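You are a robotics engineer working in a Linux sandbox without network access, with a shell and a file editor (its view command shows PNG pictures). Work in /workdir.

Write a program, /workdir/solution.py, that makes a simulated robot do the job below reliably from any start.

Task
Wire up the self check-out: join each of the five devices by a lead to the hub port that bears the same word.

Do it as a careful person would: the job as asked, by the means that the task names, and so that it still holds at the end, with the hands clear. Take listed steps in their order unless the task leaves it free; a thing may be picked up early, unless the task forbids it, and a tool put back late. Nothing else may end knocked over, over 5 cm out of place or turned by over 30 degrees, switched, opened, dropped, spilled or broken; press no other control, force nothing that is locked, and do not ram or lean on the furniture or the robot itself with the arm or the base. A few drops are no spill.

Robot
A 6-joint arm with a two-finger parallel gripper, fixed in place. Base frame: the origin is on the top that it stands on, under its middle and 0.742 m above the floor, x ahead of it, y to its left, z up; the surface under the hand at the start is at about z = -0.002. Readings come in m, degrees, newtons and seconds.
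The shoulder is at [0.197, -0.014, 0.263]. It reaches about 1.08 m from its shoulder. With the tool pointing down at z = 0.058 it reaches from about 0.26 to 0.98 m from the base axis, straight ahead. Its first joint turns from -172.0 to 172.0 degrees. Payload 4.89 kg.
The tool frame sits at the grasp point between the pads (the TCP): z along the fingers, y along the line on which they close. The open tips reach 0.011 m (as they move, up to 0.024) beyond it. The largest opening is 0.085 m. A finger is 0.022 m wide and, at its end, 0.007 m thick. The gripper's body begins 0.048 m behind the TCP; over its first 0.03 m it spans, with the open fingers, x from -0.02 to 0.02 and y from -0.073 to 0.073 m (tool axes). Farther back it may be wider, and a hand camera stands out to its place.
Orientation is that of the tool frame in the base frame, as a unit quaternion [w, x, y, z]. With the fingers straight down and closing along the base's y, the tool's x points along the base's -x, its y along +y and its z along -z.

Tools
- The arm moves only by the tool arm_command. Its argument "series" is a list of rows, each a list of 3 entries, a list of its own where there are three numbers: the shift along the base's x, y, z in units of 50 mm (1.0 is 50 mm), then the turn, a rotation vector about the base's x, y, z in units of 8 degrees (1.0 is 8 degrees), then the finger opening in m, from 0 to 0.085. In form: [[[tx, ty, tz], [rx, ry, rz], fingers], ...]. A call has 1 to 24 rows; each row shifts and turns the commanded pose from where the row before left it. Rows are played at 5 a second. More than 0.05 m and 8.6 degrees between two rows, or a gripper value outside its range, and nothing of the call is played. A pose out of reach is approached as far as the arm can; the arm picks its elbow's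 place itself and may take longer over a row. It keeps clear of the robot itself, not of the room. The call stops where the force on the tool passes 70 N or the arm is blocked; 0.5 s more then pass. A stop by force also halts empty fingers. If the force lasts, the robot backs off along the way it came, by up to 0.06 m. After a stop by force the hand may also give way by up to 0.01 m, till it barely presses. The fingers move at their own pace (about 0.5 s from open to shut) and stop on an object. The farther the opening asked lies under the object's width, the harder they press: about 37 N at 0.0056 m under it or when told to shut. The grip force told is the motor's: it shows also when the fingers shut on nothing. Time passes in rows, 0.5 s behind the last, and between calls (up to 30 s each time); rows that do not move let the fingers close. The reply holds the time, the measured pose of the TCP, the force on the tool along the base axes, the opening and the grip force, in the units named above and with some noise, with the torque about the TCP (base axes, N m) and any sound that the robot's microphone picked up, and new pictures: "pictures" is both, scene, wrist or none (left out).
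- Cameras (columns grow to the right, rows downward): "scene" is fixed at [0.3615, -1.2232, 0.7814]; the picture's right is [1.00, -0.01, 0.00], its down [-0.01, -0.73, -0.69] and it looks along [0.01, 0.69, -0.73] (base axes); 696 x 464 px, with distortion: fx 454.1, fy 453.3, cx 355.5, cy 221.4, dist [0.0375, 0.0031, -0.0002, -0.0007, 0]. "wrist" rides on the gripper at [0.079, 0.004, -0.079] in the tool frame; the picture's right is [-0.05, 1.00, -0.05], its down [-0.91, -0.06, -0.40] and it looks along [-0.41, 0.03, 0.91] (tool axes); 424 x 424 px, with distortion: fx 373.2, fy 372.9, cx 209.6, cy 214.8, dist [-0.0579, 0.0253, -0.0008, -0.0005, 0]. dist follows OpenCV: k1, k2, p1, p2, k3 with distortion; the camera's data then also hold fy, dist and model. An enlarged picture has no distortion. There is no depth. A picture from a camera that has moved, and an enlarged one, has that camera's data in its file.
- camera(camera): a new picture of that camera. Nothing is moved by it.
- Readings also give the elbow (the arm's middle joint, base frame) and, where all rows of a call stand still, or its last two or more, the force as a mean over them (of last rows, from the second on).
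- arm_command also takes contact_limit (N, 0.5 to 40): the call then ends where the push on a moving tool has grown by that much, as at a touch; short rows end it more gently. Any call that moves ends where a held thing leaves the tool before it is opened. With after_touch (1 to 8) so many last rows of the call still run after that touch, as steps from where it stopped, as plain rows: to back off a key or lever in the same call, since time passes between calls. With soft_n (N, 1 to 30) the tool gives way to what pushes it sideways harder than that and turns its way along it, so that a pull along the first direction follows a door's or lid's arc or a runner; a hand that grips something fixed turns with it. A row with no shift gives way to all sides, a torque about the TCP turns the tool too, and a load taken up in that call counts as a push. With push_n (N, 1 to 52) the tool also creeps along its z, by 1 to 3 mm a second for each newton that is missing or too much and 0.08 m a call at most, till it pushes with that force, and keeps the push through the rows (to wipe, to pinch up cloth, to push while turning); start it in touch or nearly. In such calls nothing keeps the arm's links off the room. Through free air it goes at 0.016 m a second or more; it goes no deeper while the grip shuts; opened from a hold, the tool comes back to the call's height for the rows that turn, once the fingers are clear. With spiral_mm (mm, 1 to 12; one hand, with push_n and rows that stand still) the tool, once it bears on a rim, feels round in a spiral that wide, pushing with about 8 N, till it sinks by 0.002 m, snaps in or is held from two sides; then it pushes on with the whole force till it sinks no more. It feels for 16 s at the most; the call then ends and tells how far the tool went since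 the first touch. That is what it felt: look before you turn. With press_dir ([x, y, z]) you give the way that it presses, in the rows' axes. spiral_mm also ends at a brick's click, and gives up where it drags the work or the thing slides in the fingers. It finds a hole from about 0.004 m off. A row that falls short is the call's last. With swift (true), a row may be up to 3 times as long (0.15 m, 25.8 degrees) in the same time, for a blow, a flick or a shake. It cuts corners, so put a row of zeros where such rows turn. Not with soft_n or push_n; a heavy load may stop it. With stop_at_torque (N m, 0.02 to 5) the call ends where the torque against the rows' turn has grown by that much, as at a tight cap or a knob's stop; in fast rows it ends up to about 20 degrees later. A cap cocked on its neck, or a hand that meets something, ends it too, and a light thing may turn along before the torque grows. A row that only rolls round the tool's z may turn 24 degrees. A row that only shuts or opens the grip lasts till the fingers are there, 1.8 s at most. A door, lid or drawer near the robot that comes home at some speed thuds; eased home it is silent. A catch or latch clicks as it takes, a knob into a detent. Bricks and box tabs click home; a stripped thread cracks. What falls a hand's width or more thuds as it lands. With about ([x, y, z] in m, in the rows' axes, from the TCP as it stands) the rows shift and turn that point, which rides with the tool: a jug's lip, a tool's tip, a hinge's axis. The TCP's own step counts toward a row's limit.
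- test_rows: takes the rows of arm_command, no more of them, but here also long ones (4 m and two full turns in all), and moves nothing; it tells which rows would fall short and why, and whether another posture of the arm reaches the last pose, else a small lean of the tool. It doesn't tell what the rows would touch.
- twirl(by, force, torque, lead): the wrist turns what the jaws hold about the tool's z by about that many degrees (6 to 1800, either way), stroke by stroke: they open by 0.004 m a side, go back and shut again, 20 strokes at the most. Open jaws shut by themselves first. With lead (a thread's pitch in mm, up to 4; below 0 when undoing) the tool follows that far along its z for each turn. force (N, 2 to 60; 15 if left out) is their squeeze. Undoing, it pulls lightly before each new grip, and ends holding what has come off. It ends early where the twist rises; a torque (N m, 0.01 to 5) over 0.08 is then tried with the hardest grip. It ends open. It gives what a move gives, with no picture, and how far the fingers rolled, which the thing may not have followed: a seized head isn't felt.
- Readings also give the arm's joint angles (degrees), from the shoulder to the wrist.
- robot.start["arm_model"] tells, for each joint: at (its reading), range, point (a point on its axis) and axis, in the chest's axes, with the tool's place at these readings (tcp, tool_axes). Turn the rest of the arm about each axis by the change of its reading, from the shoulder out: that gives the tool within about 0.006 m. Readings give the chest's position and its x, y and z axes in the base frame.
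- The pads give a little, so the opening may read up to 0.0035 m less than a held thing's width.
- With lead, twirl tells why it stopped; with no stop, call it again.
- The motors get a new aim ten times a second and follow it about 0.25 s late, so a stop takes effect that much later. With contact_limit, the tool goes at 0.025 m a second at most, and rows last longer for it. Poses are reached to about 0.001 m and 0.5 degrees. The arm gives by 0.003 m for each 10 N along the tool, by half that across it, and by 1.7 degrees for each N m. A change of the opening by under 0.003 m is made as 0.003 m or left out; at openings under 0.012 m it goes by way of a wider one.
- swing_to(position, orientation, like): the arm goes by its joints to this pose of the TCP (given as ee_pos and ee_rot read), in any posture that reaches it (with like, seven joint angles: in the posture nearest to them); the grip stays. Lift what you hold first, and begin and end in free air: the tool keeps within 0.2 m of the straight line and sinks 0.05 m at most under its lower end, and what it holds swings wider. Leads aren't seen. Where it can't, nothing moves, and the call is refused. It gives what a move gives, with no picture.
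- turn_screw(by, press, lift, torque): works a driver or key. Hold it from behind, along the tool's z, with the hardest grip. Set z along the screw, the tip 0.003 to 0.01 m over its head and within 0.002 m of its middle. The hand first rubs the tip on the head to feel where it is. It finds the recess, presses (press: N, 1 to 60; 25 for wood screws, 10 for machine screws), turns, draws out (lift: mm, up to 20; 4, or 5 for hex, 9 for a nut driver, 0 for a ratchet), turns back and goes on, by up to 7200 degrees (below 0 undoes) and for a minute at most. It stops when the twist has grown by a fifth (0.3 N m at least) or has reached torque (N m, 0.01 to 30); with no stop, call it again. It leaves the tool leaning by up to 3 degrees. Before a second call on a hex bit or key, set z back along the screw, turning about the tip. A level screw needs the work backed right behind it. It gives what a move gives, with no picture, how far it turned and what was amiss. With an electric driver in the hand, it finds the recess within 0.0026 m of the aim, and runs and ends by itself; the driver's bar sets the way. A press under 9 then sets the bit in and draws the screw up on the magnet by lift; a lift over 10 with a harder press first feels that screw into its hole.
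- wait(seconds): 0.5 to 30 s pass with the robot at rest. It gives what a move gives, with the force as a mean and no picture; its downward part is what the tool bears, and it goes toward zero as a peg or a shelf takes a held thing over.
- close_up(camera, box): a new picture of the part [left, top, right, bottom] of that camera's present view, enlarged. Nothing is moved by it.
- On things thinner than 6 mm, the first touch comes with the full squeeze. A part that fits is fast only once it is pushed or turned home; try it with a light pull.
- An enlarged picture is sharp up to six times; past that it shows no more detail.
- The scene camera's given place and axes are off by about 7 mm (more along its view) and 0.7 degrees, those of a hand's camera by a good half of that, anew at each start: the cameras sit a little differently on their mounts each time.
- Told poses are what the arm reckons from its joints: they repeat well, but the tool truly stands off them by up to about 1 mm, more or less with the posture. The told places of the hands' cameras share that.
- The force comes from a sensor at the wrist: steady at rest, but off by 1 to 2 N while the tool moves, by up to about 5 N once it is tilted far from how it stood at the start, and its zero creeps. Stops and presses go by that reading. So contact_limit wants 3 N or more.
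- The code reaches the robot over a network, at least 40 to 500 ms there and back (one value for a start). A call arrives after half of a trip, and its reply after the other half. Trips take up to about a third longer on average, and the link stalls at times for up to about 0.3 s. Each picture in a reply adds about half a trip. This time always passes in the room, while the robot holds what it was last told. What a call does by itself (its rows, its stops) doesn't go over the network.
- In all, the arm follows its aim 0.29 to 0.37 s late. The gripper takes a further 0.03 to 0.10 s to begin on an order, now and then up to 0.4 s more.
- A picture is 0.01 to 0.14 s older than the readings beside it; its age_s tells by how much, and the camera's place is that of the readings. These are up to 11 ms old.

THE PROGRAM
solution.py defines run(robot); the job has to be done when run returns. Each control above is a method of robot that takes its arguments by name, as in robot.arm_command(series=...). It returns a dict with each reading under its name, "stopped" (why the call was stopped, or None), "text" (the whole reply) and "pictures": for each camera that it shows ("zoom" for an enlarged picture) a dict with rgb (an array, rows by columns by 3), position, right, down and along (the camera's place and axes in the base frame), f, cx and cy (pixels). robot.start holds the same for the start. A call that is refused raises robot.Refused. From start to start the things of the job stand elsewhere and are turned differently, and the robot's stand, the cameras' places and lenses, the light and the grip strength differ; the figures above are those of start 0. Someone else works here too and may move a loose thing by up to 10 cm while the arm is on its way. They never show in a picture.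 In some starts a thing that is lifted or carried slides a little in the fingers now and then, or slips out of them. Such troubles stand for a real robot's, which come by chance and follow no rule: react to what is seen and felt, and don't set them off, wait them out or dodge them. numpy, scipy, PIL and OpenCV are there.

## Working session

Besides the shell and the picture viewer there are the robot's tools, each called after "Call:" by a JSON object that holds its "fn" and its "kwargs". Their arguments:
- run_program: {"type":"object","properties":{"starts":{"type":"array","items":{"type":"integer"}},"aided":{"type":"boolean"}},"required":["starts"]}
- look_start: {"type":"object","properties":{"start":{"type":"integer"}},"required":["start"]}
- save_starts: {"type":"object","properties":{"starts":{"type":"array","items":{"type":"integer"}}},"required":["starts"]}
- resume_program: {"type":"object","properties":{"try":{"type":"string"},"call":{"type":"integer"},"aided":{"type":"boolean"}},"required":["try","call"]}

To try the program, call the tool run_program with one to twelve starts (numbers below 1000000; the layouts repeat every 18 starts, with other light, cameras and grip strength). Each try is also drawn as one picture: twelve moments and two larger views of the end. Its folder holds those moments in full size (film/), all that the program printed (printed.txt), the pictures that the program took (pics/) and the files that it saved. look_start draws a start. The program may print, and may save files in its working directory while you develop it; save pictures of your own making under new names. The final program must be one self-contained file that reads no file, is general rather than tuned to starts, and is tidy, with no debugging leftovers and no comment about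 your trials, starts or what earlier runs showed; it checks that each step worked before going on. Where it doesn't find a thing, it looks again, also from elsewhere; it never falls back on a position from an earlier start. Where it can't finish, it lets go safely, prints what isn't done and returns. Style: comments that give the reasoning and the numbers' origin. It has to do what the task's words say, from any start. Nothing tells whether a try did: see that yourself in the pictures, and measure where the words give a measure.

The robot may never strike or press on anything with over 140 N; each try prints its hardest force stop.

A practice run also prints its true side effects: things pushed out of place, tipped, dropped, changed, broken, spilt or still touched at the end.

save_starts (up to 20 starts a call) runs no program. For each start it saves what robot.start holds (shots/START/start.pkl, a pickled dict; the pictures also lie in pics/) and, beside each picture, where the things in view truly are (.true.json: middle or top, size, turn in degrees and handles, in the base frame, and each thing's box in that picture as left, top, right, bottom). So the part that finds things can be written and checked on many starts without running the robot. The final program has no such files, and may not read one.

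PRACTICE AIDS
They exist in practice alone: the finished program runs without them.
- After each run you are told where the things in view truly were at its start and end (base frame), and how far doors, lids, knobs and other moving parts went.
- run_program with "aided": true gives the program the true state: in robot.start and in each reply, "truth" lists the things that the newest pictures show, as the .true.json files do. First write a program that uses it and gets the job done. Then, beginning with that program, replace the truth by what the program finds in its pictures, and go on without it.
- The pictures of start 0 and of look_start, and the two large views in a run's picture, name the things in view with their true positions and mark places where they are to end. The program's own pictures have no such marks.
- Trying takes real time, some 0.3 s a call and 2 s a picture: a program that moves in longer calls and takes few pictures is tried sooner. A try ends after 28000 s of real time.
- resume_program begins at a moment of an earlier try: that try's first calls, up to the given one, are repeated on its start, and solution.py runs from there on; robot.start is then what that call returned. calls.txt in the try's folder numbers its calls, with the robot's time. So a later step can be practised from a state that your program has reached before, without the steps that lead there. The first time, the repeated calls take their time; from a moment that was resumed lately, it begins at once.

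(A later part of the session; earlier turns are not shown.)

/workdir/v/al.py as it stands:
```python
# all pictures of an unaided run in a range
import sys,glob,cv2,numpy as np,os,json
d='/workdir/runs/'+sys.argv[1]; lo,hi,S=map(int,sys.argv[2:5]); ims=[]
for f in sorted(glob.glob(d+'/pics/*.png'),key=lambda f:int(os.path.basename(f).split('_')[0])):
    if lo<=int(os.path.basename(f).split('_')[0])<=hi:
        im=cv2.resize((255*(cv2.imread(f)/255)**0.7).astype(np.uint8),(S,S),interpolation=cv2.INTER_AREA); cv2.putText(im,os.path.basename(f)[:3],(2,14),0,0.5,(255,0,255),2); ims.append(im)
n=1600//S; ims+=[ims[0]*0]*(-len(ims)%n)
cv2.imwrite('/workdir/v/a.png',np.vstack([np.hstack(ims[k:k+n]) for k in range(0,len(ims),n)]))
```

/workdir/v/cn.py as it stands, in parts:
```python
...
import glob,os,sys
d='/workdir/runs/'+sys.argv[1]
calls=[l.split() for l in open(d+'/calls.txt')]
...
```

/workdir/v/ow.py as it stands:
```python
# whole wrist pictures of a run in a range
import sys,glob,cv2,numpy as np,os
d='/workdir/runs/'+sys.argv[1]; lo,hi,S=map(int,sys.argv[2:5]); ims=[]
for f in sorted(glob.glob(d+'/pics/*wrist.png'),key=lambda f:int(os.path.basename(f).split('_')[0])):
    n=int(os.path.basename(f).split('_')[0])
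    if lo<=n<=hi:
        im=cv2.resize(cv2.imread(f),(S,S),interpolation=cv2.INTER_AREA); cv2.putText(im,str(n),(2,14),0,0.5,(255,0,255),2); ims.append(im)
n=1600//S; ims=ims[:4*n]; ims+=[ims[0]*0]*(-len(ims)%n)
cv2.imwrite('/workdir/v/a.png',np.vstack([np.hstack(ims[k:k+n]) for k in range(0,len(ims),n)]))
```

Call:
{"fn": "run_program", "kwargs": {"starts": [81008,82016,83006,75012,84012,73009,74000,76003,77016,78010,79001,80002]}}

```text
start 81008: the program ran to its end; ended at 839 s after 649 calls; force stops 0; side effects: none; picture: runs/056_start81008/film.png
truly, at the start (base frame, m): grey lead middle [0.266, -0.335, -0.003]; grey plug middle [0.35, -0.366, 0.0], turned -99.0 degrees; grey plug middle [0.314, -0.285, 0.0], turned -86.0 degrees; black lead middle [0.231, -0.289, -0.003]; black plug middle [0.352, -0.433, 0.0], turned -86.0 degrees; black plug middle [0.329, -0.129, 0.0], turned -86.0 degrees; yellow lead middle [0.291, -0.736, -0.002]; yellow plug middle [0.383, -0.576, 0.001], turned -94.0 degrees; yellow plug middle [0.489, -0.931, 0.0], turned -99.0 degrees; blue lead middle [0.252, -0.686, -0.001]; blue plug middle [0.365, -0.548, 0.0], turned -81.0 degrees; blue plug middle [0.332, -0.792, 0.001], turned -68.0 degrees; red lead middle [0.373, -0.71, -0.003]; red plug middle [0.403, -0.635, 0.0], turned -57.0 degrees; red plug middle [0.443, -0.724, 0.0], turned -56.0 degrees
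truly, at the end (base frame, m): grey lead middle [0.394, -0.343, 0.027]; grey plug middle [0.462, -0.398, 0.033], turned -86.0 degrees; grey plug middle [0.453, -0.276, 0.033], turned -85.0 degrees; black lead middle [0.346, -0.297, 0.008]; black plug middle [0.465, -0.444, 0.033], turned -86.0 degrees; black plug middle [0.443, -0.136, 0.033], turned -86.0 degrees; yellow lead middle [0.35, -0.712, 0.006]; yellow plug middle [0.471, -0.491, 0.033], turned -86.0 degrees; yellow plug middle [0.5, -0.909, 0.033], turned -86.0 degrees; blue lead middle [0.387, -0.67, 0.011]; blue plug middle [0.474, -0.537, 0.033], turned -86.0 degrees; blue plug middle [0.493, -0.792, 0.033], turned -86.0 degrees; red lead middle [0.423, -0.639, 0.028]; red plug middle [0.478, -0.583, 0.033], turned -86.0 degrees; red plug middle [0.484, -0.688, 0.033], turned -86.0 degrees
All five leads are plugged in at both ends.

start 82016: the program ran to its end; ended at 794 s after 639 calls; force stops 0; side effects: none; picture: runs/056_start82016/film.png
truly, at the start (base frame, m): grey lead middle [0.265, -0.335, -0.003]; grey plug middle [0.35, -0.366, 0.0], turned -99.0 degrees; grey plug middle [0.314, -0.285, 0.0], turned -86.0 degrees; black lead middle [0.231, -0.289, -0.003]; black plug middle [0.352, -0.433, 0.0], turned -86.0 degrees; black plug middle [0.329, -0.129, 0.0], turned -86.0 degrees; yellow lead middle [0.291, -0.736, -0.002]; yellow plug middle [0.383, -0.576, 0.001], turned -94.0 degrees; yellow plug middle [0.488, -0.932, 0.0], turned -99.0 degrees; blue lead middle [0.252, -0.686, -0.001]; blue plug middle [0.365, -0.548, 0.0], turned -81.0 degrees; blue plug middle [0.332, -0.792, 0.001], turned -68.0 degrees; red lead middle [0.373, -0.71, -0.003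]; red plug middle [0.403, -0.635, 0.0], turned -57.0 degrees; red plug middle [0.443, -0.724, 0.0], turned -56.0 degrees
truly, at the end (base frame, m): grey lead middle [0.394, -0.343, 0.026]; grey plug middle [0.462, -0.398, 0.033], turned -86.0 degrees; grey plug middle [0.453, -0.276, 0.033], turned -86.0 degrees; black lead middle [0.346, -0.297, 0.009]; black plug middle [0.465, -0.444, 0.033], turned -86.0 degrees; black plug middle [0.443, -0.136, 0.033], turned -86.0 degrees; yellow lead middle [0.364, -0.711, 0.006]; yellow plug middle [0.471, -0.491, 0.033], turned -86.0 degrees; yellow plug middle [0.5, -0.909, 0.033], turned -86.0 degrees; blue lead middle [0.384, -0.67, 0.012]; blue plug middle [0.474, -0.537, 0.033], turned -86.0 degrees; blue plug middle [0.493, -0.792, 0.033], turned -86.0 degrees; red lead middle [0.423, -0.64, 0.029]; red plug middle [0.478, -0.583, 0.033], turned -85.0 degrees; red plug middle [0.484, -0.688, 0.033], turned -86.0 degrees
All five leads are plugged in at both ends.

start 83006: the program ran to its end; ended at 948 s after 716 calls; force stops 0; side effects: none; picture: runs/056_start83006/film.png
truly, at the start (base frame, m): grey lead middle [0.265, -0.335, -0.003]; grey plug middle [0.35, -0.366, 0.0], turned -99.0 degrees; grey plug middle [0.314, -0.285, 0.0], turned -86.0 degrees; black lead middle [0.231, -0.289, -0.003]; black plug middle [0.352, -0.433, 0.0], turned -86.0 degrees; black plug middle [0.329, -0.129, 0.0], turned -86.0 degrees; yellow lead middle [0.291, -0.736, -0.002]; yellow plug middle [0.383, -0.576, 0.001], turned -94.0 degrees; yellow plug middle [0.488, -0.932, 0.0], turned -99.0 degrees; blue lead middle [0.252, -0.686, -0.001]; blue plug middle [0.365, -0.548, 0.0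], turned -81.0 degrees; blue plug middle [0.332, -0.792, 0.001], turned -68.0 degrees; red lead middle [0.373, -0.71, -0.003]; red plug middle [0.403, -0.635, 0.0], turned -57.0 degrees; red plug middle [0.443, -0.724, 0.0], turned -56.0 degrees
truly, at the end (base frame, m): grey lead middle [0.394, -0.343, 0.027]; grey plug middle [0.462, -0.398, 0.033], turned -86.0 degrees; grey plug middle [0.453, -0.276, 0.033], turned -85.0 degrees; black lead middle [0.346, -0.297, 0.009]; black plug middle [0.465, -0.445, 0.033], turned -86.0 degrees; black plug middle [0.443, -0.136, 0.033], turned -86.0 degrees; yellow lead middle [0.349, -0.717, 0.006]; yellow plug middle [0.47, -0.49, 0.034], turned -86.0 degrees; yellow plug middle [0.5, -0.909, 0.033], turned -87.0 degrees; blue lead middle [0.386, -0.669, 0.011]; blue plug middle [0.474, -0.537, 0.033], turned -86.0 degrees; blue plug middle [0.493, -0.791, 0.033], turned -87.0 degrees; red lead middle [0.423, -0.64, 0.025]; red plug middle [0.478, -0.583, 0.033], turned -85.0 degrees; red plug middle [0.484, -0.688, 0.033], turned -86.0 degrees
All five leads are plugged in at both ends.

start 75012: the program ran to its end; ended at 829 s after 639 calls; force stops 0; side effects: none; picture: runs/056_start75012/film.png
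truly, at the start (base frame, m): grey lead middle [0.703, -0.462, 0.001]; grey plug middle [0.622, -0.421, 0.004], turned 99.0 degrees; grey plug middle [0.654, -0.521, 0.004], turned 91.0 degrees; black lead middle [0.683, -0.349, 0.002]; black plug middle [0.481, -0.397, 0.004], turned 145.0 degrees; black plug middle [0.812, -0.506, 0.004], turned 177.0 degrees; yellow lead middle [0.347, -0.294, 0.002]; yellow plug middle [0.536, -0.469, 0.005], turned 167.0 degrees; yellow plug middle [0.115, -0.369, 0.005], turned 166.0 degrees; blue lead middle [0.337, -0.297, 0.004]; blue plug middle [0.405, -0.411, 0.005], turned 145.0 degrees; blue plug middle [0.19, -0.373, 0.005], turned 158.0 degrees; red lead middle [0.264, -0.365, 0.001]; red plug middle [0.303, -0.436, 0.004], turned 174.0 degrees; red plug middle [0.208, -0.409, 0.004], turned 173.0 degrees
truly, at the end (base frame, m): grey lead middle [0.605, -0.504, 0.032]; grey plug middle [0.531, -0.551, 0.037], turned 166.0 degrees; grey plug middle [0.648, -0.581, 0.038], turned 166.0 degrees; black lead middle [0.665, -0.474, 0.013]; black plug middle [0.486, -0.539, 0.038], turned 165.0 degrees; black plug middle [0.784, -0.617, 0.037], turned 166.0 degrees; yellow lead middle [0.281, -0.349, 0.01]; yellow plug middle [0.44, -0.529, 0.038], turned 165.0 degrees; yellow plug middle [0.034, -0.424, 0.038], turned 165.0 degrees; blue lead middle [0.293, -0.392, 0.015]; blue plug middle [0.395, -0.518, 0.038], turned 166.0 degrees; blue plug middle [0.147, -0.455, 0.038], turned 166.0 degrees; red lead middle [0.314, -0.437, 0.034]; red plug middle [0.35, -0.507, 0.038], turned 166.0 degrees; red plug middle [0.248, -0.479, 0.038], turned 165.0 degrees
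the black lead at the hub: the plug sits askew in the fingers
All five leads are plugged in at both ends.

start 84012: the program ran to its end; ended at 844 s after 662 calls; force stops 0; side effects: none; picture: runs/056_start84012/film.png
truly, at the start (base frame, m): grey lead middle [0.703, -0.462, 0.001]; grey plug middle [0.622, -0.421, 0.004], turned 99.0 degrees; grey plug middle [0.654, -0.521, 0.004], turned 91.0 degrees; black lead middle [0.683, -0.349, 0.002]; black plug middle [0.481, -0.397, 0.004], turned 145.0 degrees; black plug middle [0.812, -0.506, 0.004], turned 177.0 degrees; yellow lead middle [0.347, -0.294, 0.002]; yellow plug middle [0.536, -0.469, 0.005], turned 167.0 degrees; yellow plug middle [0.115, -0.369, 0.005], turned 166.0 degrees; blue lead middle [0.337, -0.297, 0.004]; blue plug middle [0.405, -0.411, 0.005], turned 145.0 degrees; blue plug middle [0.19, -0.373, 0.005], turned 158.0 degrees; red lead middle [0.264, -0.365, 0.001]; red plug middle [0.303, -0.436, 0.004], turned 174.0 degrees; red plug middle [0.208, -0.409, 0.004], turned 173.0 degrees
truly, at the end (base frame, m): grey lead middle [0.605, -0.504, 0.032]; grey plug middle [0.531, -0.551, 0.038], turned 165.0 degrees; grey plug middle [0.648, -0.581, 0.038], turned 166.0 degrees; black lead middle [0.664, -0.474, 0.015]; black plug middle [0.486, -0.539, 0.039], turned 165.0 degrees; black plug middle [0.784, -0.617, 0.037], turned 166.0 degrees; yellow lead middle [0.284, -0.349, 0.01]; yellow plug middle [0.44, -0.529, 0.038], turned 166.0 degrees; blue lead middle [0.293, -0.392, 0.015]; blue plug middle [0.395, -0.518, 0.038], turned 166.0 degrees; blue plug middle [0.147, -0.455, 0.038], turned 165.0 degrees; red lead middle [0.313, -0.437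, 0.034]; red plug middle [0.35, -0.506, 0.038], turned 166.0 degrees; red plug middle [0.248, -0.479, 0.038], turned 166.0 degrees
All five leads are plugged in at both ends.

start 73009: the program ran to its end; ended at 964 s after 747 calls; force stops 0; side effects: none; picture: runs/056_start73009/film.png
truly, at the start (base frame, m): grey lead middle [0.216, -0.36, -0.007]; grey plug middle [0.272, -0.43, -0.004], turned -100.0 degrees; grey plug middle [0.286, -0.325, -0.004], turned -117.0 degrees; black lead middle [0.222, -0.287, -0.006]; black plug middle [0.328, -0.448, -0.004], turned -126.0 degrees; black plug middle [0.352, -0.196, -0.004], turned -110.0 degrees; yellow lead middle [0.041, -0.697, -0.007]; yellow plug middle [0.128, -0.441, -0.003], turned -104.0 degrees; yellow plug middle [0.155, -0.946, -0.003], turned -78.0 degrees; blue lead middle [0.123, -0.637, -0.007]; blue plug middle [0.212, -0.562, -0.003], turned -119.0 degrees; blue plug middle [0.236, -0.756, -0.003], turned -94.0 degrees; red lead middle [0.138, -0.663, -0.007]; red plug middle [0.18, -0.604, -0.003], turned -84.0 degrees; red plug middle [0.214, -0.703, -0.003], turned -85.0 degrees
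truly, at the end (base frame, m): grey lead middle [0.285, -0.358, 0.026]; grey plug middle [0.34, -0.426, 0.032], turned -99.0 degrees; grey plug middle [0.358, -0.309, 0.031], turned -99.0 degrees; black lead middle [0.248, -0.307, 0.006]; black plug middle [0.333, -0.473, 0.032], turned -99.0 degrees; black plug middle [0.38, -0.17, 0.031], turned -98.0 degrees; yellow lead middle [0.147, -0.707, 0.002]; yellow plug middle [0.327, -0.521, 0.031], turned -100.0 degrees; yellow plug middle [0.263, -0.936, 0.032], turned -100.0 degrees; blue lead middle [0.205, -0.679, 0.008]; blue plug middle [0.32, -0.569, 0.031], turned -99.0 degrees; blue plug middle [0.282, -0.82, 0.032], turned -99.0 degrees; red lead middle [0.246, -0.659, 0.028]; red plug middle [0.313, -0.617, 0.031], turned -99.0 degrees; red plug middle [0.297, -0.717, 0.032], turned -99.0 degrees
All five leads are plugged in at both ends.

start 74000: the program ran to its end; ended at 763 s after 609 calls; force stops 0; side effects: none; picture: runs/056_start74000/film.png
truly, at the start (base frame, m): grey lead middle [0.749, -0.308, -0.001]; grey plug middle [0.718, -0.368, 0.002], turned -159.0 degrees; grey plug middle [0.771, -0.377, 0.002], turned 153.0 degrees; black lead middle [0.744, -0.216, -0.001]; black plug middle [0.622, -0.349, 0.002], turned -167.0 degrees; black plug middle [0.882, -0.347, 0.002], turned -168.0 degrees; yellow lead middle [0.327, -0.127, -0.001]; yellow plug middle [0.581, -0.211, 0.003], turned -106.0 degrees; yellow plug middle [0.218, -0.297, 0.003], turned -151.0 degrees; blue lead middle [0.413, -0.186, -0.001]; blue plug middle [0.503, -0.302, 0.003], turned 159.0 degrees; blue plug middle [0.294, -0.269, 0.003], turned -178.0 degrees; red lead middle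 [0.402, -0.326, -0.001]; red plug middle [0.396, -0.404, 0.002], turned 138.0 degrees; red plug middle [0.314, -0.324, 0.002], turned 113.0 degrees
truly, at the end (base frame, m): grey lead middle [0.706, -0.397, 0.032]; grey plug middle [0.642, -0.456, 0.038], turned 175.0 degrees; grey plug middle [0.757, -0.468, 0.038], turned 174.0 degrees; black lead middle [0.768, -0.347, 0.014]; black plug middle [0.593, -0.451, 0.038], turned 174.0 degrees; black plug middle [0.897, -0.483, 0.038], turned 174.0 degrees; yellow lead middle [0.342, -0.279, 0.009]; yellow plug middle [0.544, -0.447, 0.038], turned 174.0 degrees; yellow plug middle [0.126, -0.403, 0.038], turned 174.0 degrees; blue lead middle [0.378, -0.337, 0.014]; blue plug middle [0.494, -0.442, 0.038], turned 174.0 degrees; blue plug middle [0.243, -0.416, 0.038], turned 174.0 degrees; red lead middle [0.402, -0.372, 0.033]; red plug middle [0.445, -0.437, 0.038], turned 174.0 degrees; red plug middle [0.347, -0.427, 0.038], turned 174.0 degrees
All five leads are plugged in at both ends.

start 76003: the program ran to its end; ended at 694 s after 626 calls; force stops 0; side effects: none; picture: runs/056_start76003/film.png
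truly, at the start (base frame, m): grey lead middle [0.769, -0.276, -0.001]; grey plug middle [0.736, -0.358, 0.002], turned -156.0 degrees; grey plug middle [0.866, -0.304, 0.002], turned -139.0 degrees; black lead middle [0.843, -0.222, -0.001]; black plug middle [0.631, -0.34, 0.002], turned 140.0 degrees; black plug middle [1.003, -0.3, 0.002], turned 177.0 degrees; yellow lead middle [0.415, -0.153, -0.001]; yellow plug middle [0.593, -0.279, 0.003], turned 132.0 degrees; yellow plug middle [0.169, -0.285, 0.003], turned 156.0 degrees; blue lead middle [0.395, -0.233, -0.001]; blue plug middle [0.564, -0.319, 0.003], turned -144.0 degrees; blue plug middle [0.25, -0.334, 0.003], turned 170.0 degrees; red lead middle [0.432, -0.283, -0.001]; red plug middle [0.477, -0.325, 0.002], turned -179.0 degrees; red plug middle [0.433, -0.351, 0.002], turned -137.0 degrees
truly, at the end (base frame, m): grey lead middle [0.759, -0.307, 0.033]; grey plug middle [0.705, -0.377, 0.038], turned -176.0 degrees; grey plug middle [0.82, -0.37, 0.038], turned -177.0 degrees; black lead middle [0.802, -0.26, 0.012]; black plug middle [0.655, -0.379, 0.038], turned -177.0 degrees; black plug middle [0.959, -0.361, 0.038], turned -176.0 degrees; yellow lead middle [0.38, -0.253, 0.008]; yellow plug middle [0.605, -0.385, 0.038], turned -177.0 degrees; yellow plug middle [0.186, -0.411, 0.038], turned -177.0 degrees; blue lead middle [0.427, -0.298, 0.014]; blue plug middle [0.556, -0.387, 0.038], turned -177.0 degrees; blue plug middle [0.304, -0.404, 0.038], turned -176.0 degrees; red lead middle [0.453, -0.334, 0.034]; red plug middle [0.506, -0.392, 0.038], turned -177.0 degrees; red plug middle [0.407, -0.397, 0.039], turned -176.0 degrees
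All five leads are plugged in at both ends.

start 77016: the program ran to its end; ended at 896 s after 717 calls; force stops 0; side effects: none; picture: runs/056_start77016/film.png
truly, at the start (base frame, m): grey lead middle [0.201, -0.317, -0.001]; grey plug middle [0.281, -0.37, 0.001], turned -90.0 degrees; grey plug middle [0.251, -0.252, 0.001], turned -83.0 degrees; black lead middle [0.083, -0.293, -0.001]; black plug middle [0.221, -0.414, 0.001], turned -87.0 degrees; black plug middle [0.179, -0.143, 0.001], turned -83.0 degrees; yellow lead middle [0.171, -0.664, -0.001]; yellow plug middle [0.306, -0.42, 0.002], turned -60.0 degrees; yellow plug middle [0.271, -0.888, 0.002], turned -110.0 degrees; blue lead middle [0.248, -0.639, -0.001]; blue plug middle [0.352, -0.487, 0.002], turned -66.0 degrees; blue plug middle [0.335, -0.715, 0.002], turned -58.0 degrees; red lead middle [0.256, -0.632, -0.001]; red plug middle [0.325, -0.573, 0.002], turned -78.0 degrees; red plug middle [0.299, -0.702, 0.002], turned -109.0 degrees
truly, at the end (base frame, m): grey lead middle [0.298, -0.317, 0.028]; grey plug middle [0.366, -0.373, 0.035], turned -87.0 degrees; grey plug middle [0.359, -0.254, 0.036], turned -87.0 degrees; black lead middle [0.251, -0.278, 0.01]; black plug middle [0.368, -0.421, 0.036], turned -87.0 degrees; black plug middle [0.352, -0.114, 0.035], turned -87.0 degrees; yellow lead middle [0.245, -0.683, 0.007]; yellow plug middle [0.373, -0.469, 0.036], turned -86.0 degrees; yellow plug middle [0.395, -0.888, 0.036], turned -87.0 degrees; blue lead middle [0.285, -0.648, 0.013]; blue plug middle [0.376, -0.517, 0.036], turned -87.0 degrees; blue plug middle [0.389, -0.77, 0.036], turned -87.0 degrees; red lead middle [0.322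, -0.618, 0.032]; red plug middle [0.379, -0.565, 0.036], turned -87.0 degrees; red plug middle [0.383, -0.666, 0.037], turned -87.0 degrees
the black lead at its device: something holds the plug back
All five leads are plugged in at both ends.

start 78010: the program ran to its end; ended at 902 s after 608 calls; force stops 0; side effects: none; picture: runs/056_start78010/film.png
truly, at the start (base frame, m): grey lead middle [0.715, -0.233, -0.001]; grey plug middle [0.694, -0.315, 0.002], turned -152.0 degrees; grey plug middle [0.798, -0.267, 0.002], turned -149.0 degrees; black lead middle [0.731, -0.195, -0.001]; black plug middle [0.59, -0.35, 0.002], turned 178.0 degrees; black plug middle [0.935, -0.243, 0.002], turned -129.0 degrees; yellow lead middle [0.328, -0.208, -0.001]; yellow plug middle [0.574, -0.293, 0.003], turned -167.0 degrees; yellow plug middle [0.169, -0.375, 0.003], turned -137.0 degrees; blue lead middle [0.42, -0.238, -0.001]; blue plug middle [0.542, -0.33, 0.003], turned -174.0 degrees; blue plug middle [0.293, -0.355, 0.003], turned 163.0 degrees; red lead middle [0.328, -0.268, 0.001]; red plug middle [0.394, -0.265, 0.002], turned -131.0 degrees; red plug middle [0.371, -0.324, 0.002], turned -102.0 degrees
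truly, at the end (base frame, m): grey lead middle [0.708, -0.313, 0.032]; grey plug middle [0.654, -0.383, 0.037], turned -175.0 degrees; grey plug middle [0.771, -0.374, 0.037], turned -175.0 degrees; black lead middle [0.758, -0.267, 0.011]; black plug middle [0.606, -0.387, 0.037], turned -176.0 degrees; black plug middle [0.91, -0.364, 0.037], turned -176.0 degrees; yellow lead middle [0.335, -0.263, 0.008]; yellow plug middle [0.557, -0.393, 0.037], turned -176.0 degrees; yellow plug middle [0.138, -0.424, 0.037], turned -175.0 degrees; blue lead middle [0.372, -0.31, 0.012]; blue plug middle [0.508, -0.397, 0.037], turned -175.0 degrees; blue plug middle [0.255, -0.416, 0.037], turned -175.0 degrees; red lead middle [0.405, -0.345, 0.034]; red plug middle [0.459, -0.401, 0.037], turned -176.0 degrees; red plug middle [0.36, -0.408, 0.038], turned -176.0 degrees
All five leads are plugged in at both ends.

start 79001: the program ran to its end; ended at 868 s after 648 calls; force stops 0; side effects: none; picture: runs/056_start79001/film.png
truly, at the start (base frame, m): grey lead middle [0.718, -0.229, -0.003]; grey plug middle [0.655, -0.293, -0.003], turned 179.0 degrees; grey plug middle [0.809, -0.282, -0.004], turned -143.0 degrees; black lead middle [0.771, -0.237, -0.006]; black plug middle [0.662, -0.39, -0.004], turned -161.0 degrees; black plug middle [0.951, -0.293, -0.004], turned -161.0 degrees; yellow lead middle [0.364, -0.16, -0.006]; yellow plug middle [0.545, -0.282, -0.003], turned 160.0 degrees; yellow plug middle [0.169, -0.302, -0.003], turned -164.0 degrees; blue lead middle [0.347, -0.24, -0.006]; blue plug middle [0.506, -0.325, -0.003], turned -159.0 degrees; blue plug middle [0.221, -0.344, -0.003], turned -174.0 degrees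; red lead middle [0.401, -0.226, -0.003]; red plug middle [0.456, -0.292, -0.003], turned -168.0 degrees; red plug middle [0.366, -0.275, -0.003], turned -161.0 degrees
truly, at the end (base frame, m): grey lead middle [0.73, -0.358, 0.025]; grey plug middle [0.667, -0.42, 0.031], turned 178.0 degrees; grey plug middle [0.788, -0.423, 0.03], turned 179.0 degrees; black lead middle [0.777, -0.315, 0.006]; black plug middle [0.62, -0.418, 0.031], turned 178.0 degrees; black plug middle [0.928, -0.428, 0.03], turned 178.0 degrees; yellow lead middle [0.37, -0.268, 0.003]; yellow plug middle [0.574, -0.419, 0.03], turned 178.0 degrees; yellow plug middle [0.154, -0.406, 0.03], turned 178.0 degrees; blue lead middle [0.402, -0.317, 0.008]; blue plug middle [0.527, -0.417, 0.03], turned 178.0 degrees; blue plug middle [0.271, -0.41, 0.03], turned 179.0 degrees; red lead middle [0.43, -0.356, 0.027]; red plug middle [0.48, -0.416, 0.031], turned 179.0 degrees; red plug middle [0.376, -0.412, 0.03], turned 178.0 degrees
All five leads are plugged in at both ends.

start 80002: the program ran to its end; ended at 1341 s after 951 calls; force stops 0; side effects: none; picture: runs/056_start80002/film.png
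truly, at the start (base frame, m): grey lead middle [0.769, -0.269, -0.007]; grey plug middle [0.744, -0.357, -0.004], turned -171.0 degrees; grey plug middle [0.807, -0.313, -0.004], turned 168.0 degrees; black lead middle [0.701, -0.299, -0.006]; black plug middle [0.622, -0.43, -0.004], turned -115.0 degrees; black plug middle [0.917, -0.307, -0.004], turned -145.0 degrees; yellow lead middle [0.386, -0.234, -0.007]; yellow plug middle [0.59, -0.369, -0.003], turned 159.0 degrees; yellow plug middle [0.086, -0.329, -0.003], turned 133.0 degrees; blue lead middle [0.403, -0.269, -0.007]; blue plug middle [0.482, -0.342, -0.003], turned 127.0 degrees; blue plug middle [0.272, -0.378, -0.003], turned 173.0 degrees; red lead middle [0.398, -0.291, -0.007]; red plug middle [0.447, -0.335, -0.004], turned -176.0 degrees; red plug middle [0.367, -0.368, -0.004], turned -180.0 degrees
truly, at the end (base frame, m): grey lead middle [0.703, -0.367, 0.029]; grey plug middle [0.64, -0.43, 0.03], turned -180.0 degrees; grey plug middle [0.762, -0.429, 0.03], turned 179.0 degrees; black lead middle [0.753, -0.368, 0.011]; black plug middle [0.748, -0.433, -0.003], turned -76.0 degrees; black plug middle [0.901, -0.428, 0.029], turned -178.0 degrees; yellow lead middle [0.341, -0.29, 0.002]; yellow plug middle [0.547, -0.432, 0.029], turned -179.0 degrees; yellow plug middle [0.127, -0.435, 0.03], turned -180.0 degrees; blue lead middle [0.366, -0.336, 0.007]; blue plug middle [0.5, -0.433, 0.03], turned -180.0 degrees; blue plug middle [0.244, -0.435, 0.03], turned -179.0 degrees; red lead middle [0.4, -0.375, 0.024]; red plug middle [0.453, -0.433, 0.029], turned -179.0 degrees; red plug middle [0.349, -0.433, 0.03], turned 180.0 degrees
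the black lead at the hub: the fingers shut on nothing
the black lead at the hub: the plug slipped out of the fingers
the grey lead at its device: a finger came down on something
the grey lead at its device: a finger came down on something
the black lead at the hub: the plug slipped out of the fingers
Not done: the black lead at the hub.
```

```bash
cd /workdir && export OMP_NUM_THREADS=1 && cp solution.py /tmp/solution_056.py && ls runs/056_start80002/pics/*.png | sed 's/.*\///; s/_wrist.png/w/; s/_zoom.png//; s/_scene.png/s/' | sort -n | tr '\n' ' '; python3 v/ow.py 056_start80002 150 800 266
```

```text
000s 000w 001w 002s 003s 007w 010w 014w 018w 022w 025w 029w 032w 036w 039w 043 044 047 048 049 053 054 055 059 060 061 062 065 066 068 069 070 073 074 075 079 080 084 085 088 104 107 111 114 118 121 125 128 132 135 140 143 146 150 153 157 167 171 174 177 181w 182 183 184 185 186 187 191w 192 193 194 195 199w 200 201 205w 206 210w 211 212 217 225 257w 258 259 263 271 298w 299 300 305 312 338w 339 340 344 352 380w 381 385 393 417w 418 422 430 459w 460 464 472 497w 498 502 514w 517w 518 522 534w 535 539 549w 550 554 565w 566 578w 579 580 583w 584 588w 589 593 604w 605 608w 609 614 626w 627 628 633 640 662w 663 668 676 698w 699 702w 715w 716 720 723 726 729 732 735 738 741 744 747 750 753 756 759 780 783 786w 787 800w 801 802 803 804 807w 808 812 820 840w 841 844w 847 850 853 856w 857 860w 863w 866w 867 871 874 878 881 885 888 891 894 897 900 903 906 909 912 915w 916 919w 922 925 928 931 934 938 941 944 947 950 953 956 959 962 965w 966 969w 972 975 978 981 984 987 990 994 997 1000 1003 1006 1009 1012 
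```

View /workdir/v/a.png

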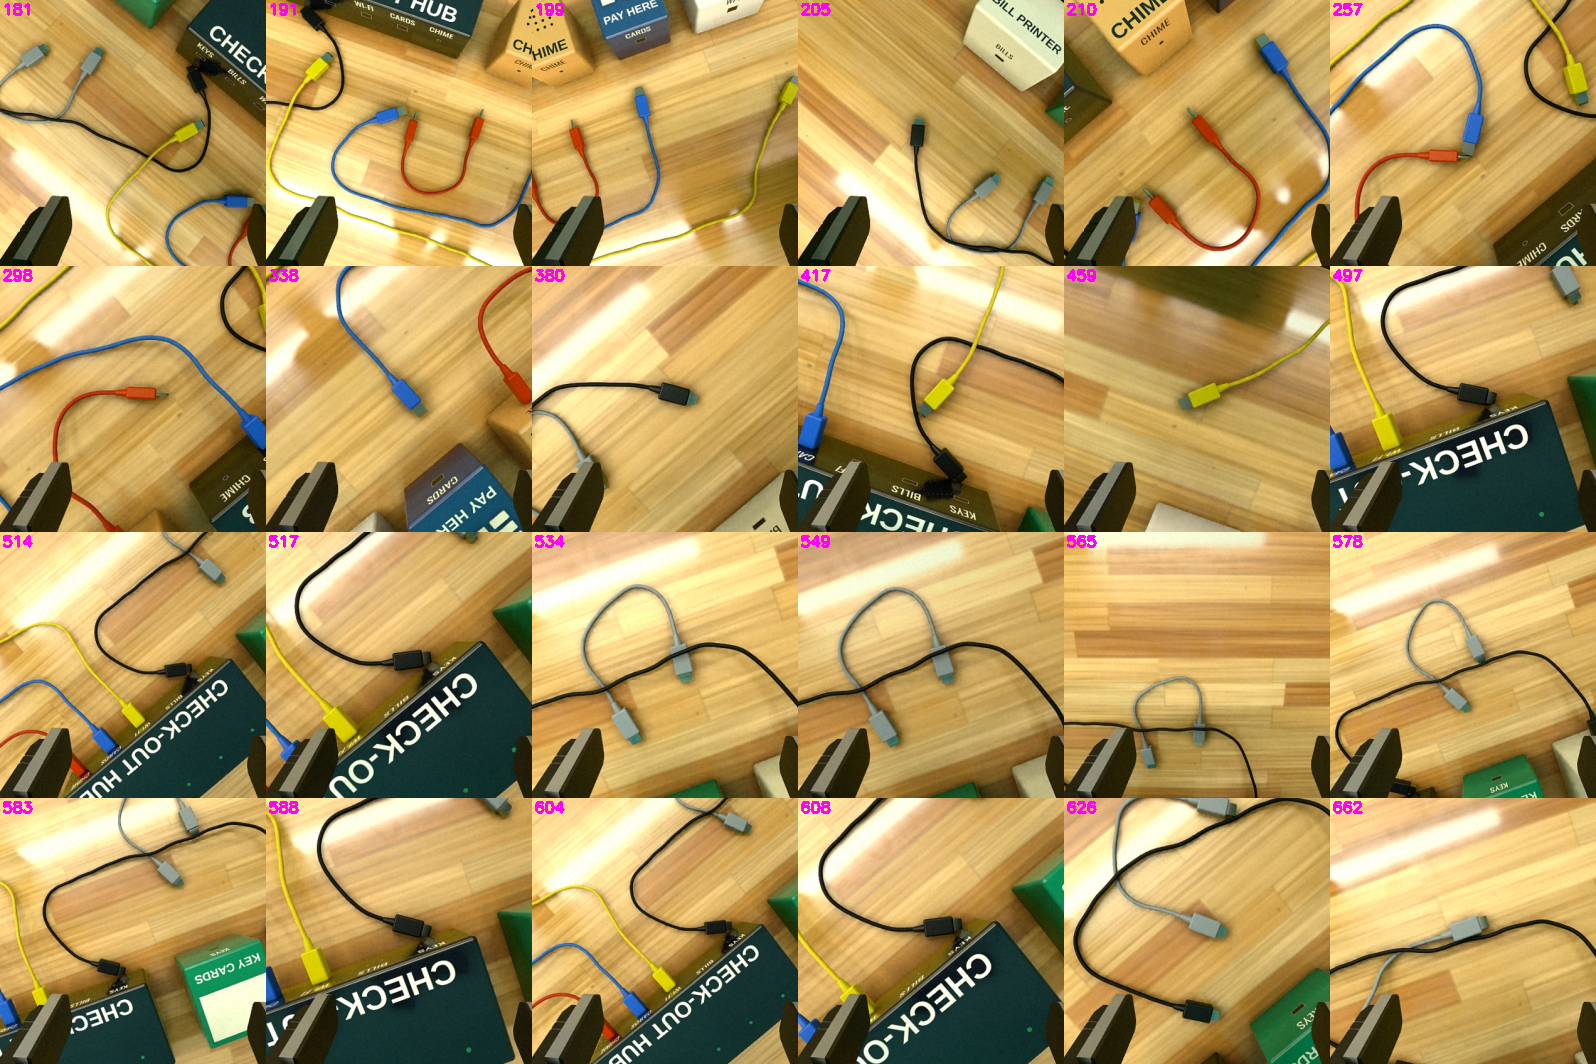

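```bash
cd /workdir && export OMP_NUM_THREADS=1 && cat > v/pk.py <<'E'
# picked pictures of a run: pk.py RUNDIR SIZE n...
import sys,glob,cv2,numpy as np
d='/workdir/runs/'+sys.argv[1]; S=int(sys.argv[2]); ims=[]
for n in sys.argv[3:]:
    f=glob.glob(d+'/pics/%03d_*.png'%int(n))[0]
    im=cv2.resize((255*(cv2.imread(f)/255)**0.75).astype(np.uint8),(S,S),interpolation=cv2.INTER_AREA); cv2.putText(im,n,(2,14),0,0.5,(255,0,255),2); ims.append(im)
n=1600//S; ims+=[ims[0]*0]*(-len(ims)%n)
cv2.imwrite('/workdir/v/a.png',np.vstack([np.hstack(ims[k:k+n]) for k in range(0,len(ims),n)]))
E
python3 v/pk.py 056_start80002 266 498 502 518 522 589 593 609 614 627 628 633 640 668 676 698 702 715 786 800 807 812 820 840 856 863 866 915 965 969 1012
```

```text
(no output)
```

View /workdir/v/a.png

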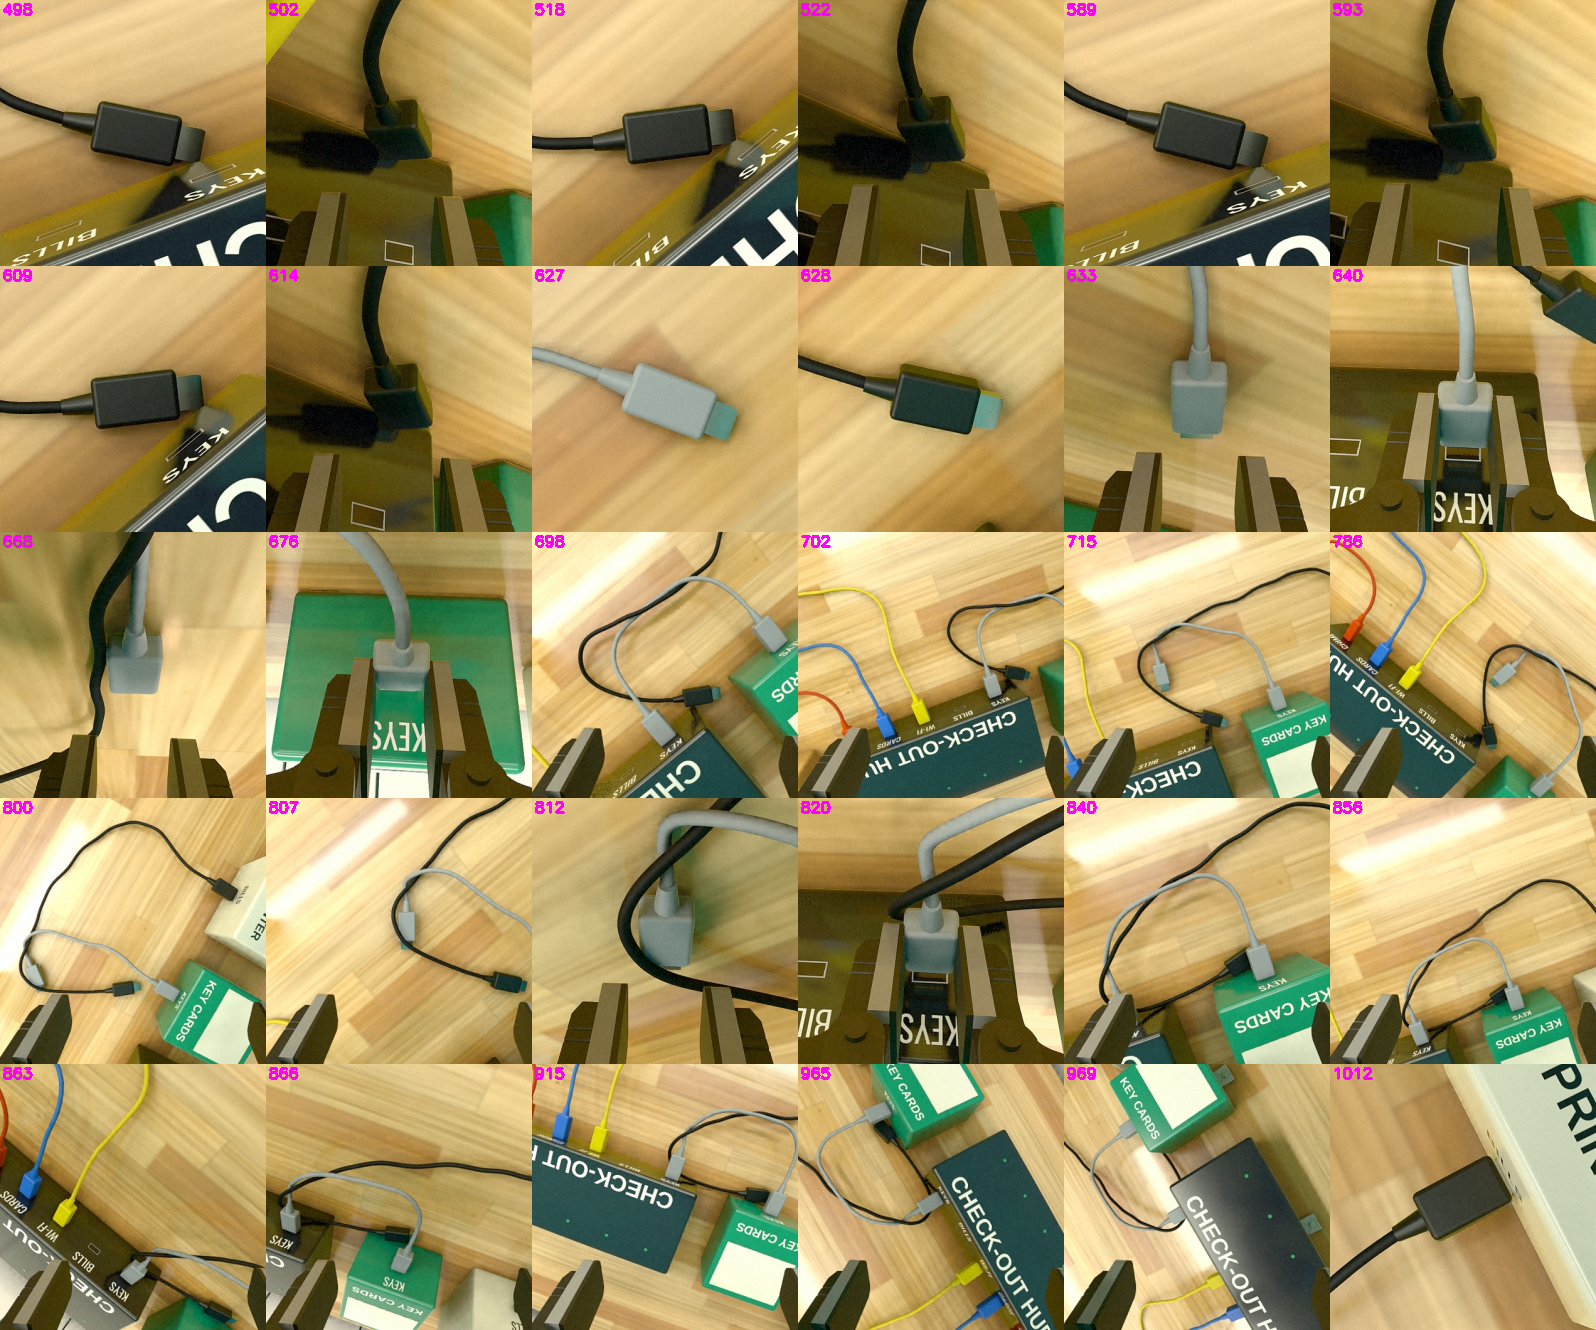

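```bash
cd /workdir && export OMP_NUM_THREADS=1 && cat v/lib.py; grep '^10:' /tmp/s14_new.txt; grep -c . /tmp/s14_new.txt; grep -E '\->|DRAW' /tmp/s14_new.txt | cut -c1-150; cat runs/056_start80002/pics/502_zoom.json | tr -d ' \n' | cut -c1-500; sed -n '/^class View/,/def project/p' src/a_head.py
```

```text
import pickle,glob,os,sys,time
for _f in sorted(glob.glob('/workdir/src/*.py')): exec(compile(open(_f).read(),_f,'exec'))
def load(run,rgb=True):
    d='/workdir/runs/'+run
    L=pickle.load(open(d+'/log.pkl','rb'))
    fs=sorted(glob.glob(d+'/pics/*.png'),key=lambda f:(int(os.path.basename(f).split('_')[0]),f))
    n=sum('pic' in e for e in L); off=len(fs)-n
    k=0
    for e in L:
        if 'pic' in e: e['file']=fs[off+k]; k+=1
    return L
def view(e,corr=None):
    p=dict(list(e['out']['pictures'].values())[0]); p['rgb']=cv2.imread(e['file'])[...,::-1]
    return View(p,corr or Pose())
def save(ims,n,f='v/a.png',sc=1):
    ims=[np.dstack([i]*3) if i.ndim==2 else i for i in ims]
    H=max(i.shape[0] for i in ims)+2;W=max(i.shape[1] for i in ims)+2
    m=np.zeros(((len(ims)+n-1)//n*H,n*W,3),np.uint8)
    for k,i in enumerate(ims): m[k//n*H:k//n*H+i.shape[0],k%n*W:k%n*W+i.shape[1]]=np.clip(i,0,255)
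    if sc!=1: m=cv2.resize(m,None,fx=sc,fy=sc,interpolation=cv2.INTER_AREA)
    cv2.imwrite('/workdir/'+f,m[...,::-1])
np.set_printoptions(suppress=True,linewidth=200,precision=3)
def survey_run(i): return os.path.basename(sorted(glob.glob(f'/workdir/runs/009_start{i}')+glob.glob(f'/workdir/runs/010_start{i}'))[0])
def state_of(L): return [e for e in L if e['name']=='mark' and e['tag']=='state'][-1]
class Rep:
    def __init__(s,L): s.start=L[0]['out']; s.L=L
    def camera(s,camera):
        e=[e for e in s.L if 'pic' in e and 'wrist' in e['out']['pictures']][0]; p=dict(e['out']['pictures']['wrist']); p['rgb']=cv2.imread(e['file']); return {'pictures':{'wrist':p}}
KIND={'grey':'usb','black':'usb','blue':'network','yellow':'network','red':'jack'}
DIM={'usb':np.array((9,17,10.5,48))*MM,'network':np.array((12.5,15.5,12.5,52))*MM,'jack':np.array((13.5,11.5,11.5,53))*MM}
def world(i):
    L=load(survey_run(i)); S=state_of(L)['data']['state']; arm=Arm(Rep(L))
    arm.correction=Pose(S['cp'],S['cR']); arm.kin.table=S['table']; arm.kin.row=Pose(S['hp'],S['hR'])
    ports=[(k,Pose(p,S['hR'])) for k,p in S['ports']]
    sc=np.linalg.norm(ports[2][1].p-ports[6][1].p)/0.192
    PP=[Port(k,p.p) for k,p in ports]; arm.kin.housings=housings([(PP[a],PP[b]) for a,b in ((2,1),(3,0),(4,9),(5,8),(6,7))],arm.kin.row)
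    T={}
    for x in L:
        for t in x.get('out',{}).get('truth',[]):
            if 'plug' in t['name']: T[(t['name'],)+tuple(np.round(t['centre'],3))]=t
    U=[]
    for t in T.values():
        if not any(u['name']==t['name'] and np.linalg.norm(np.subtract(u['centre'],t['centre']))<0.005 for u in U): U.append(t)
    return L,arm,ports,sc,U
def tplug(arm,t,sc):
    d=DIM[KIND[t['name'].split()[0]]]*sc
    return level_pose([*t['centre'][:2],arm.kin.table+d[2]/2],t['yaw']+90)@Pose([d[3]/2-d[0],0,0])
def hview(arm,L,e):
    k=[i for i,x in enumerate(L) if x is e][0]
    while 'ee_pos' not in L[k].get('out',{}): k-=1
    arm.note(L[k]['out'])
    p=dict(list(e['out']['pictures'].values())[0]); p['rgb']=cv2.imread(e['file'])[...,::-1]
    return arm.hand_view(p)
def draw(v,lead,P,im=None,col=(255,0,255)):
    im=v.rgb.astype(np.uint8).copy() if im is None else im
    for p in v.project(P.out(lead.outline(P.into(v.pose.p))[0])): cv2.circle(im,(int(p[0]*16),int(p[1]*16)),20,col,-1,cv2.LINE_AA,4)
    return im
def tpl(arm,t,lead): return level_pose([*t['centre'][:2],arm.kin.table+lead.height/2],t['yaw']+90)@Pose([(lead.body+lead.relief-lead.nose)/2,0,0])
def diff(A,B): D=A.inverse()@B; return np.r_[D.p*1000,np.degrees(to_rotvec(D.R))]
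10: 7 5 6 8 0 4 9(15,0) 3DRAW 3 2 1  LEFT [] t 5.6/6.4
18
0: 9(35,0,0,-15)o13->[-100.   62.]0 9F 1 6 7 5 8 0(10,0) 4 3 2  LEFT [] t 6.0/6.7
1: 1 6 7 5 8 0(10,0) 3 2 4(5,0) 9(0,0,-8,0)o6->[-70.  58.]-25 9(30,0)  LEFT [] t 3.0/3.8
2: 9(-5,0,0,0)->[-70.  68.]25 1 6 7 5 8(20,0) 0(40,0) 3 2 4 9(0,10)  LEFT [] t 1.3/2.0
3: 9(-10,0,0,0)->[-99.  52.]0 9(5,0)F 1 6 7 5 8 0 4 3 2  LEFT [] t 5.0/5.7
4: 0F 9(-10,0,0,15)o13->[-130.   30.]-25 1 2 7 5 6 9 4 3 8(25,0,-15,-15)o9->[-41.  20.]0 8  LEFT [] t 1.5/3.6
5: 9(-15,0,0,0)->[-70.  22.]0 1 6 7 3 2 9(15,0) 8(0,0)->[-101.  -30.]24 8(5,6) 0(5,0,8,15)o13->[-40. -53.]0 0 4(20,0,-8,0)o6->[-70. -14.]0 5 4  LEFT [
7: 9(0,10) 1 2 6 7 8 3 4 5 0(10,0,15,0)o6->[-40. -75.]25 0(40,0)  LEFT [] t 3.1/7.3
8: 9(40,0,0,-15)o13->[-100.  -24.]-24 9(30,0)F 1 7 8 0(0,10) 3 2 4(-20,0,0,0)->[-70. -81.]25 4 6 5  LEFT [] t 4.2/8.8
9: 0i(0,0)->[ -70. -211.]25 0i(5,6) 1(20,0) 2(30,6) 7 8 3 4 5 6 9  LEFT [] t 1.9/2.7
10: 7 5 6 8 0 4 9(15,0) 3DRAW 3 2 1  LEFT [] t 5.6/6.4
11: 1(15,0) 0(-5,0,0,0)->[-70. -72.]-25 6 7 8 0(0,10) 4 5 9(35,0) 3(-5,0,0,0)->[-70.   5.]0 2 3  LEFT [] t 1.5/7.0
12: 1(10,0) 0(-25,0,8,-15)o13->[-70. -79.]-25 0i(10,0) 2 6 7 5 8 4 3 9(30,0)  LEFT [] t 4.0/6.5
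13: 9(0,0,-8,0)o6->[-39.  23.]25 9i(0,10) 1 2 7 5 8 0 3 4 6(15,0,15,15)o9->[-40. -16.]-24 6  LEFT [] t 1.8/3.7
14: 9F 0(-30,0,0,0)->[-100.  -79.]25 0i(15,0) 1 2 6 7 5 8 3 4(20,0)  LEFT [] t 2.1/2.9
15: 9F 0(-25,0,-8,0)o6->[-40.  72.]0 0i(0,10) 1 2(15,0) 5 6 7 8 4 3  LEFT [] t 3.3/7.5
17: 9(-10,0,0,0)->[-69. 115.]25 1 7 0(40,0) 3 2 4 5 6 9 8(20,0)  LEFT [] t 2.0/2.7
{"position":[0.5245,-0.3298,0.0542],"right":[0.7543,0.6542,-0.0542],"down":[0.3383,-0.3167,0.8862],"along":[0.5626,-0.6868,-0.4602],"f":751.1,"cx":143.6,"cy":145.4,"age_s":0.025}
class View:
    """A picture with the camera that took it."""

    def __init__(self, picture, correction=Pose()):
        self.rgb = picture["rgb"].astype(np.float32)
        self.focal = np.array([picture["f"], picture.get("fy", picture["f"])])
        self.centre = np.array([picture["cx"], picture["cy"]])
        self.dist = np.array(picture.get("dist", np.zeros(5)), float)
        axes = np.column_stack([picture[k] for k in ("right", "down", "along")])
        self.told = Pose(picture["position"], Rotation.from_matrix(axes).as_matrix())
        self.pose = self.told @ correction
        self.fingers = np.zeros(self.rgb.shape[:2], np.uint8)

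    def project(self, points):
```

```bash
cd /workdir && export OMP_NUM_THREADS=1 && python3 v/al.py 056_start75012 440 660 160; cp v/a.png v/b.png; python3 v/al.py 056_start77016 200 440 160; python3 -c "
import cv2,numpy as np
cv2.imwrite('v/a.png',np.vstack([cv2.imread('v/b.png'),cv2.imread('v/a.png')]))"
```

```text
(no output)
```

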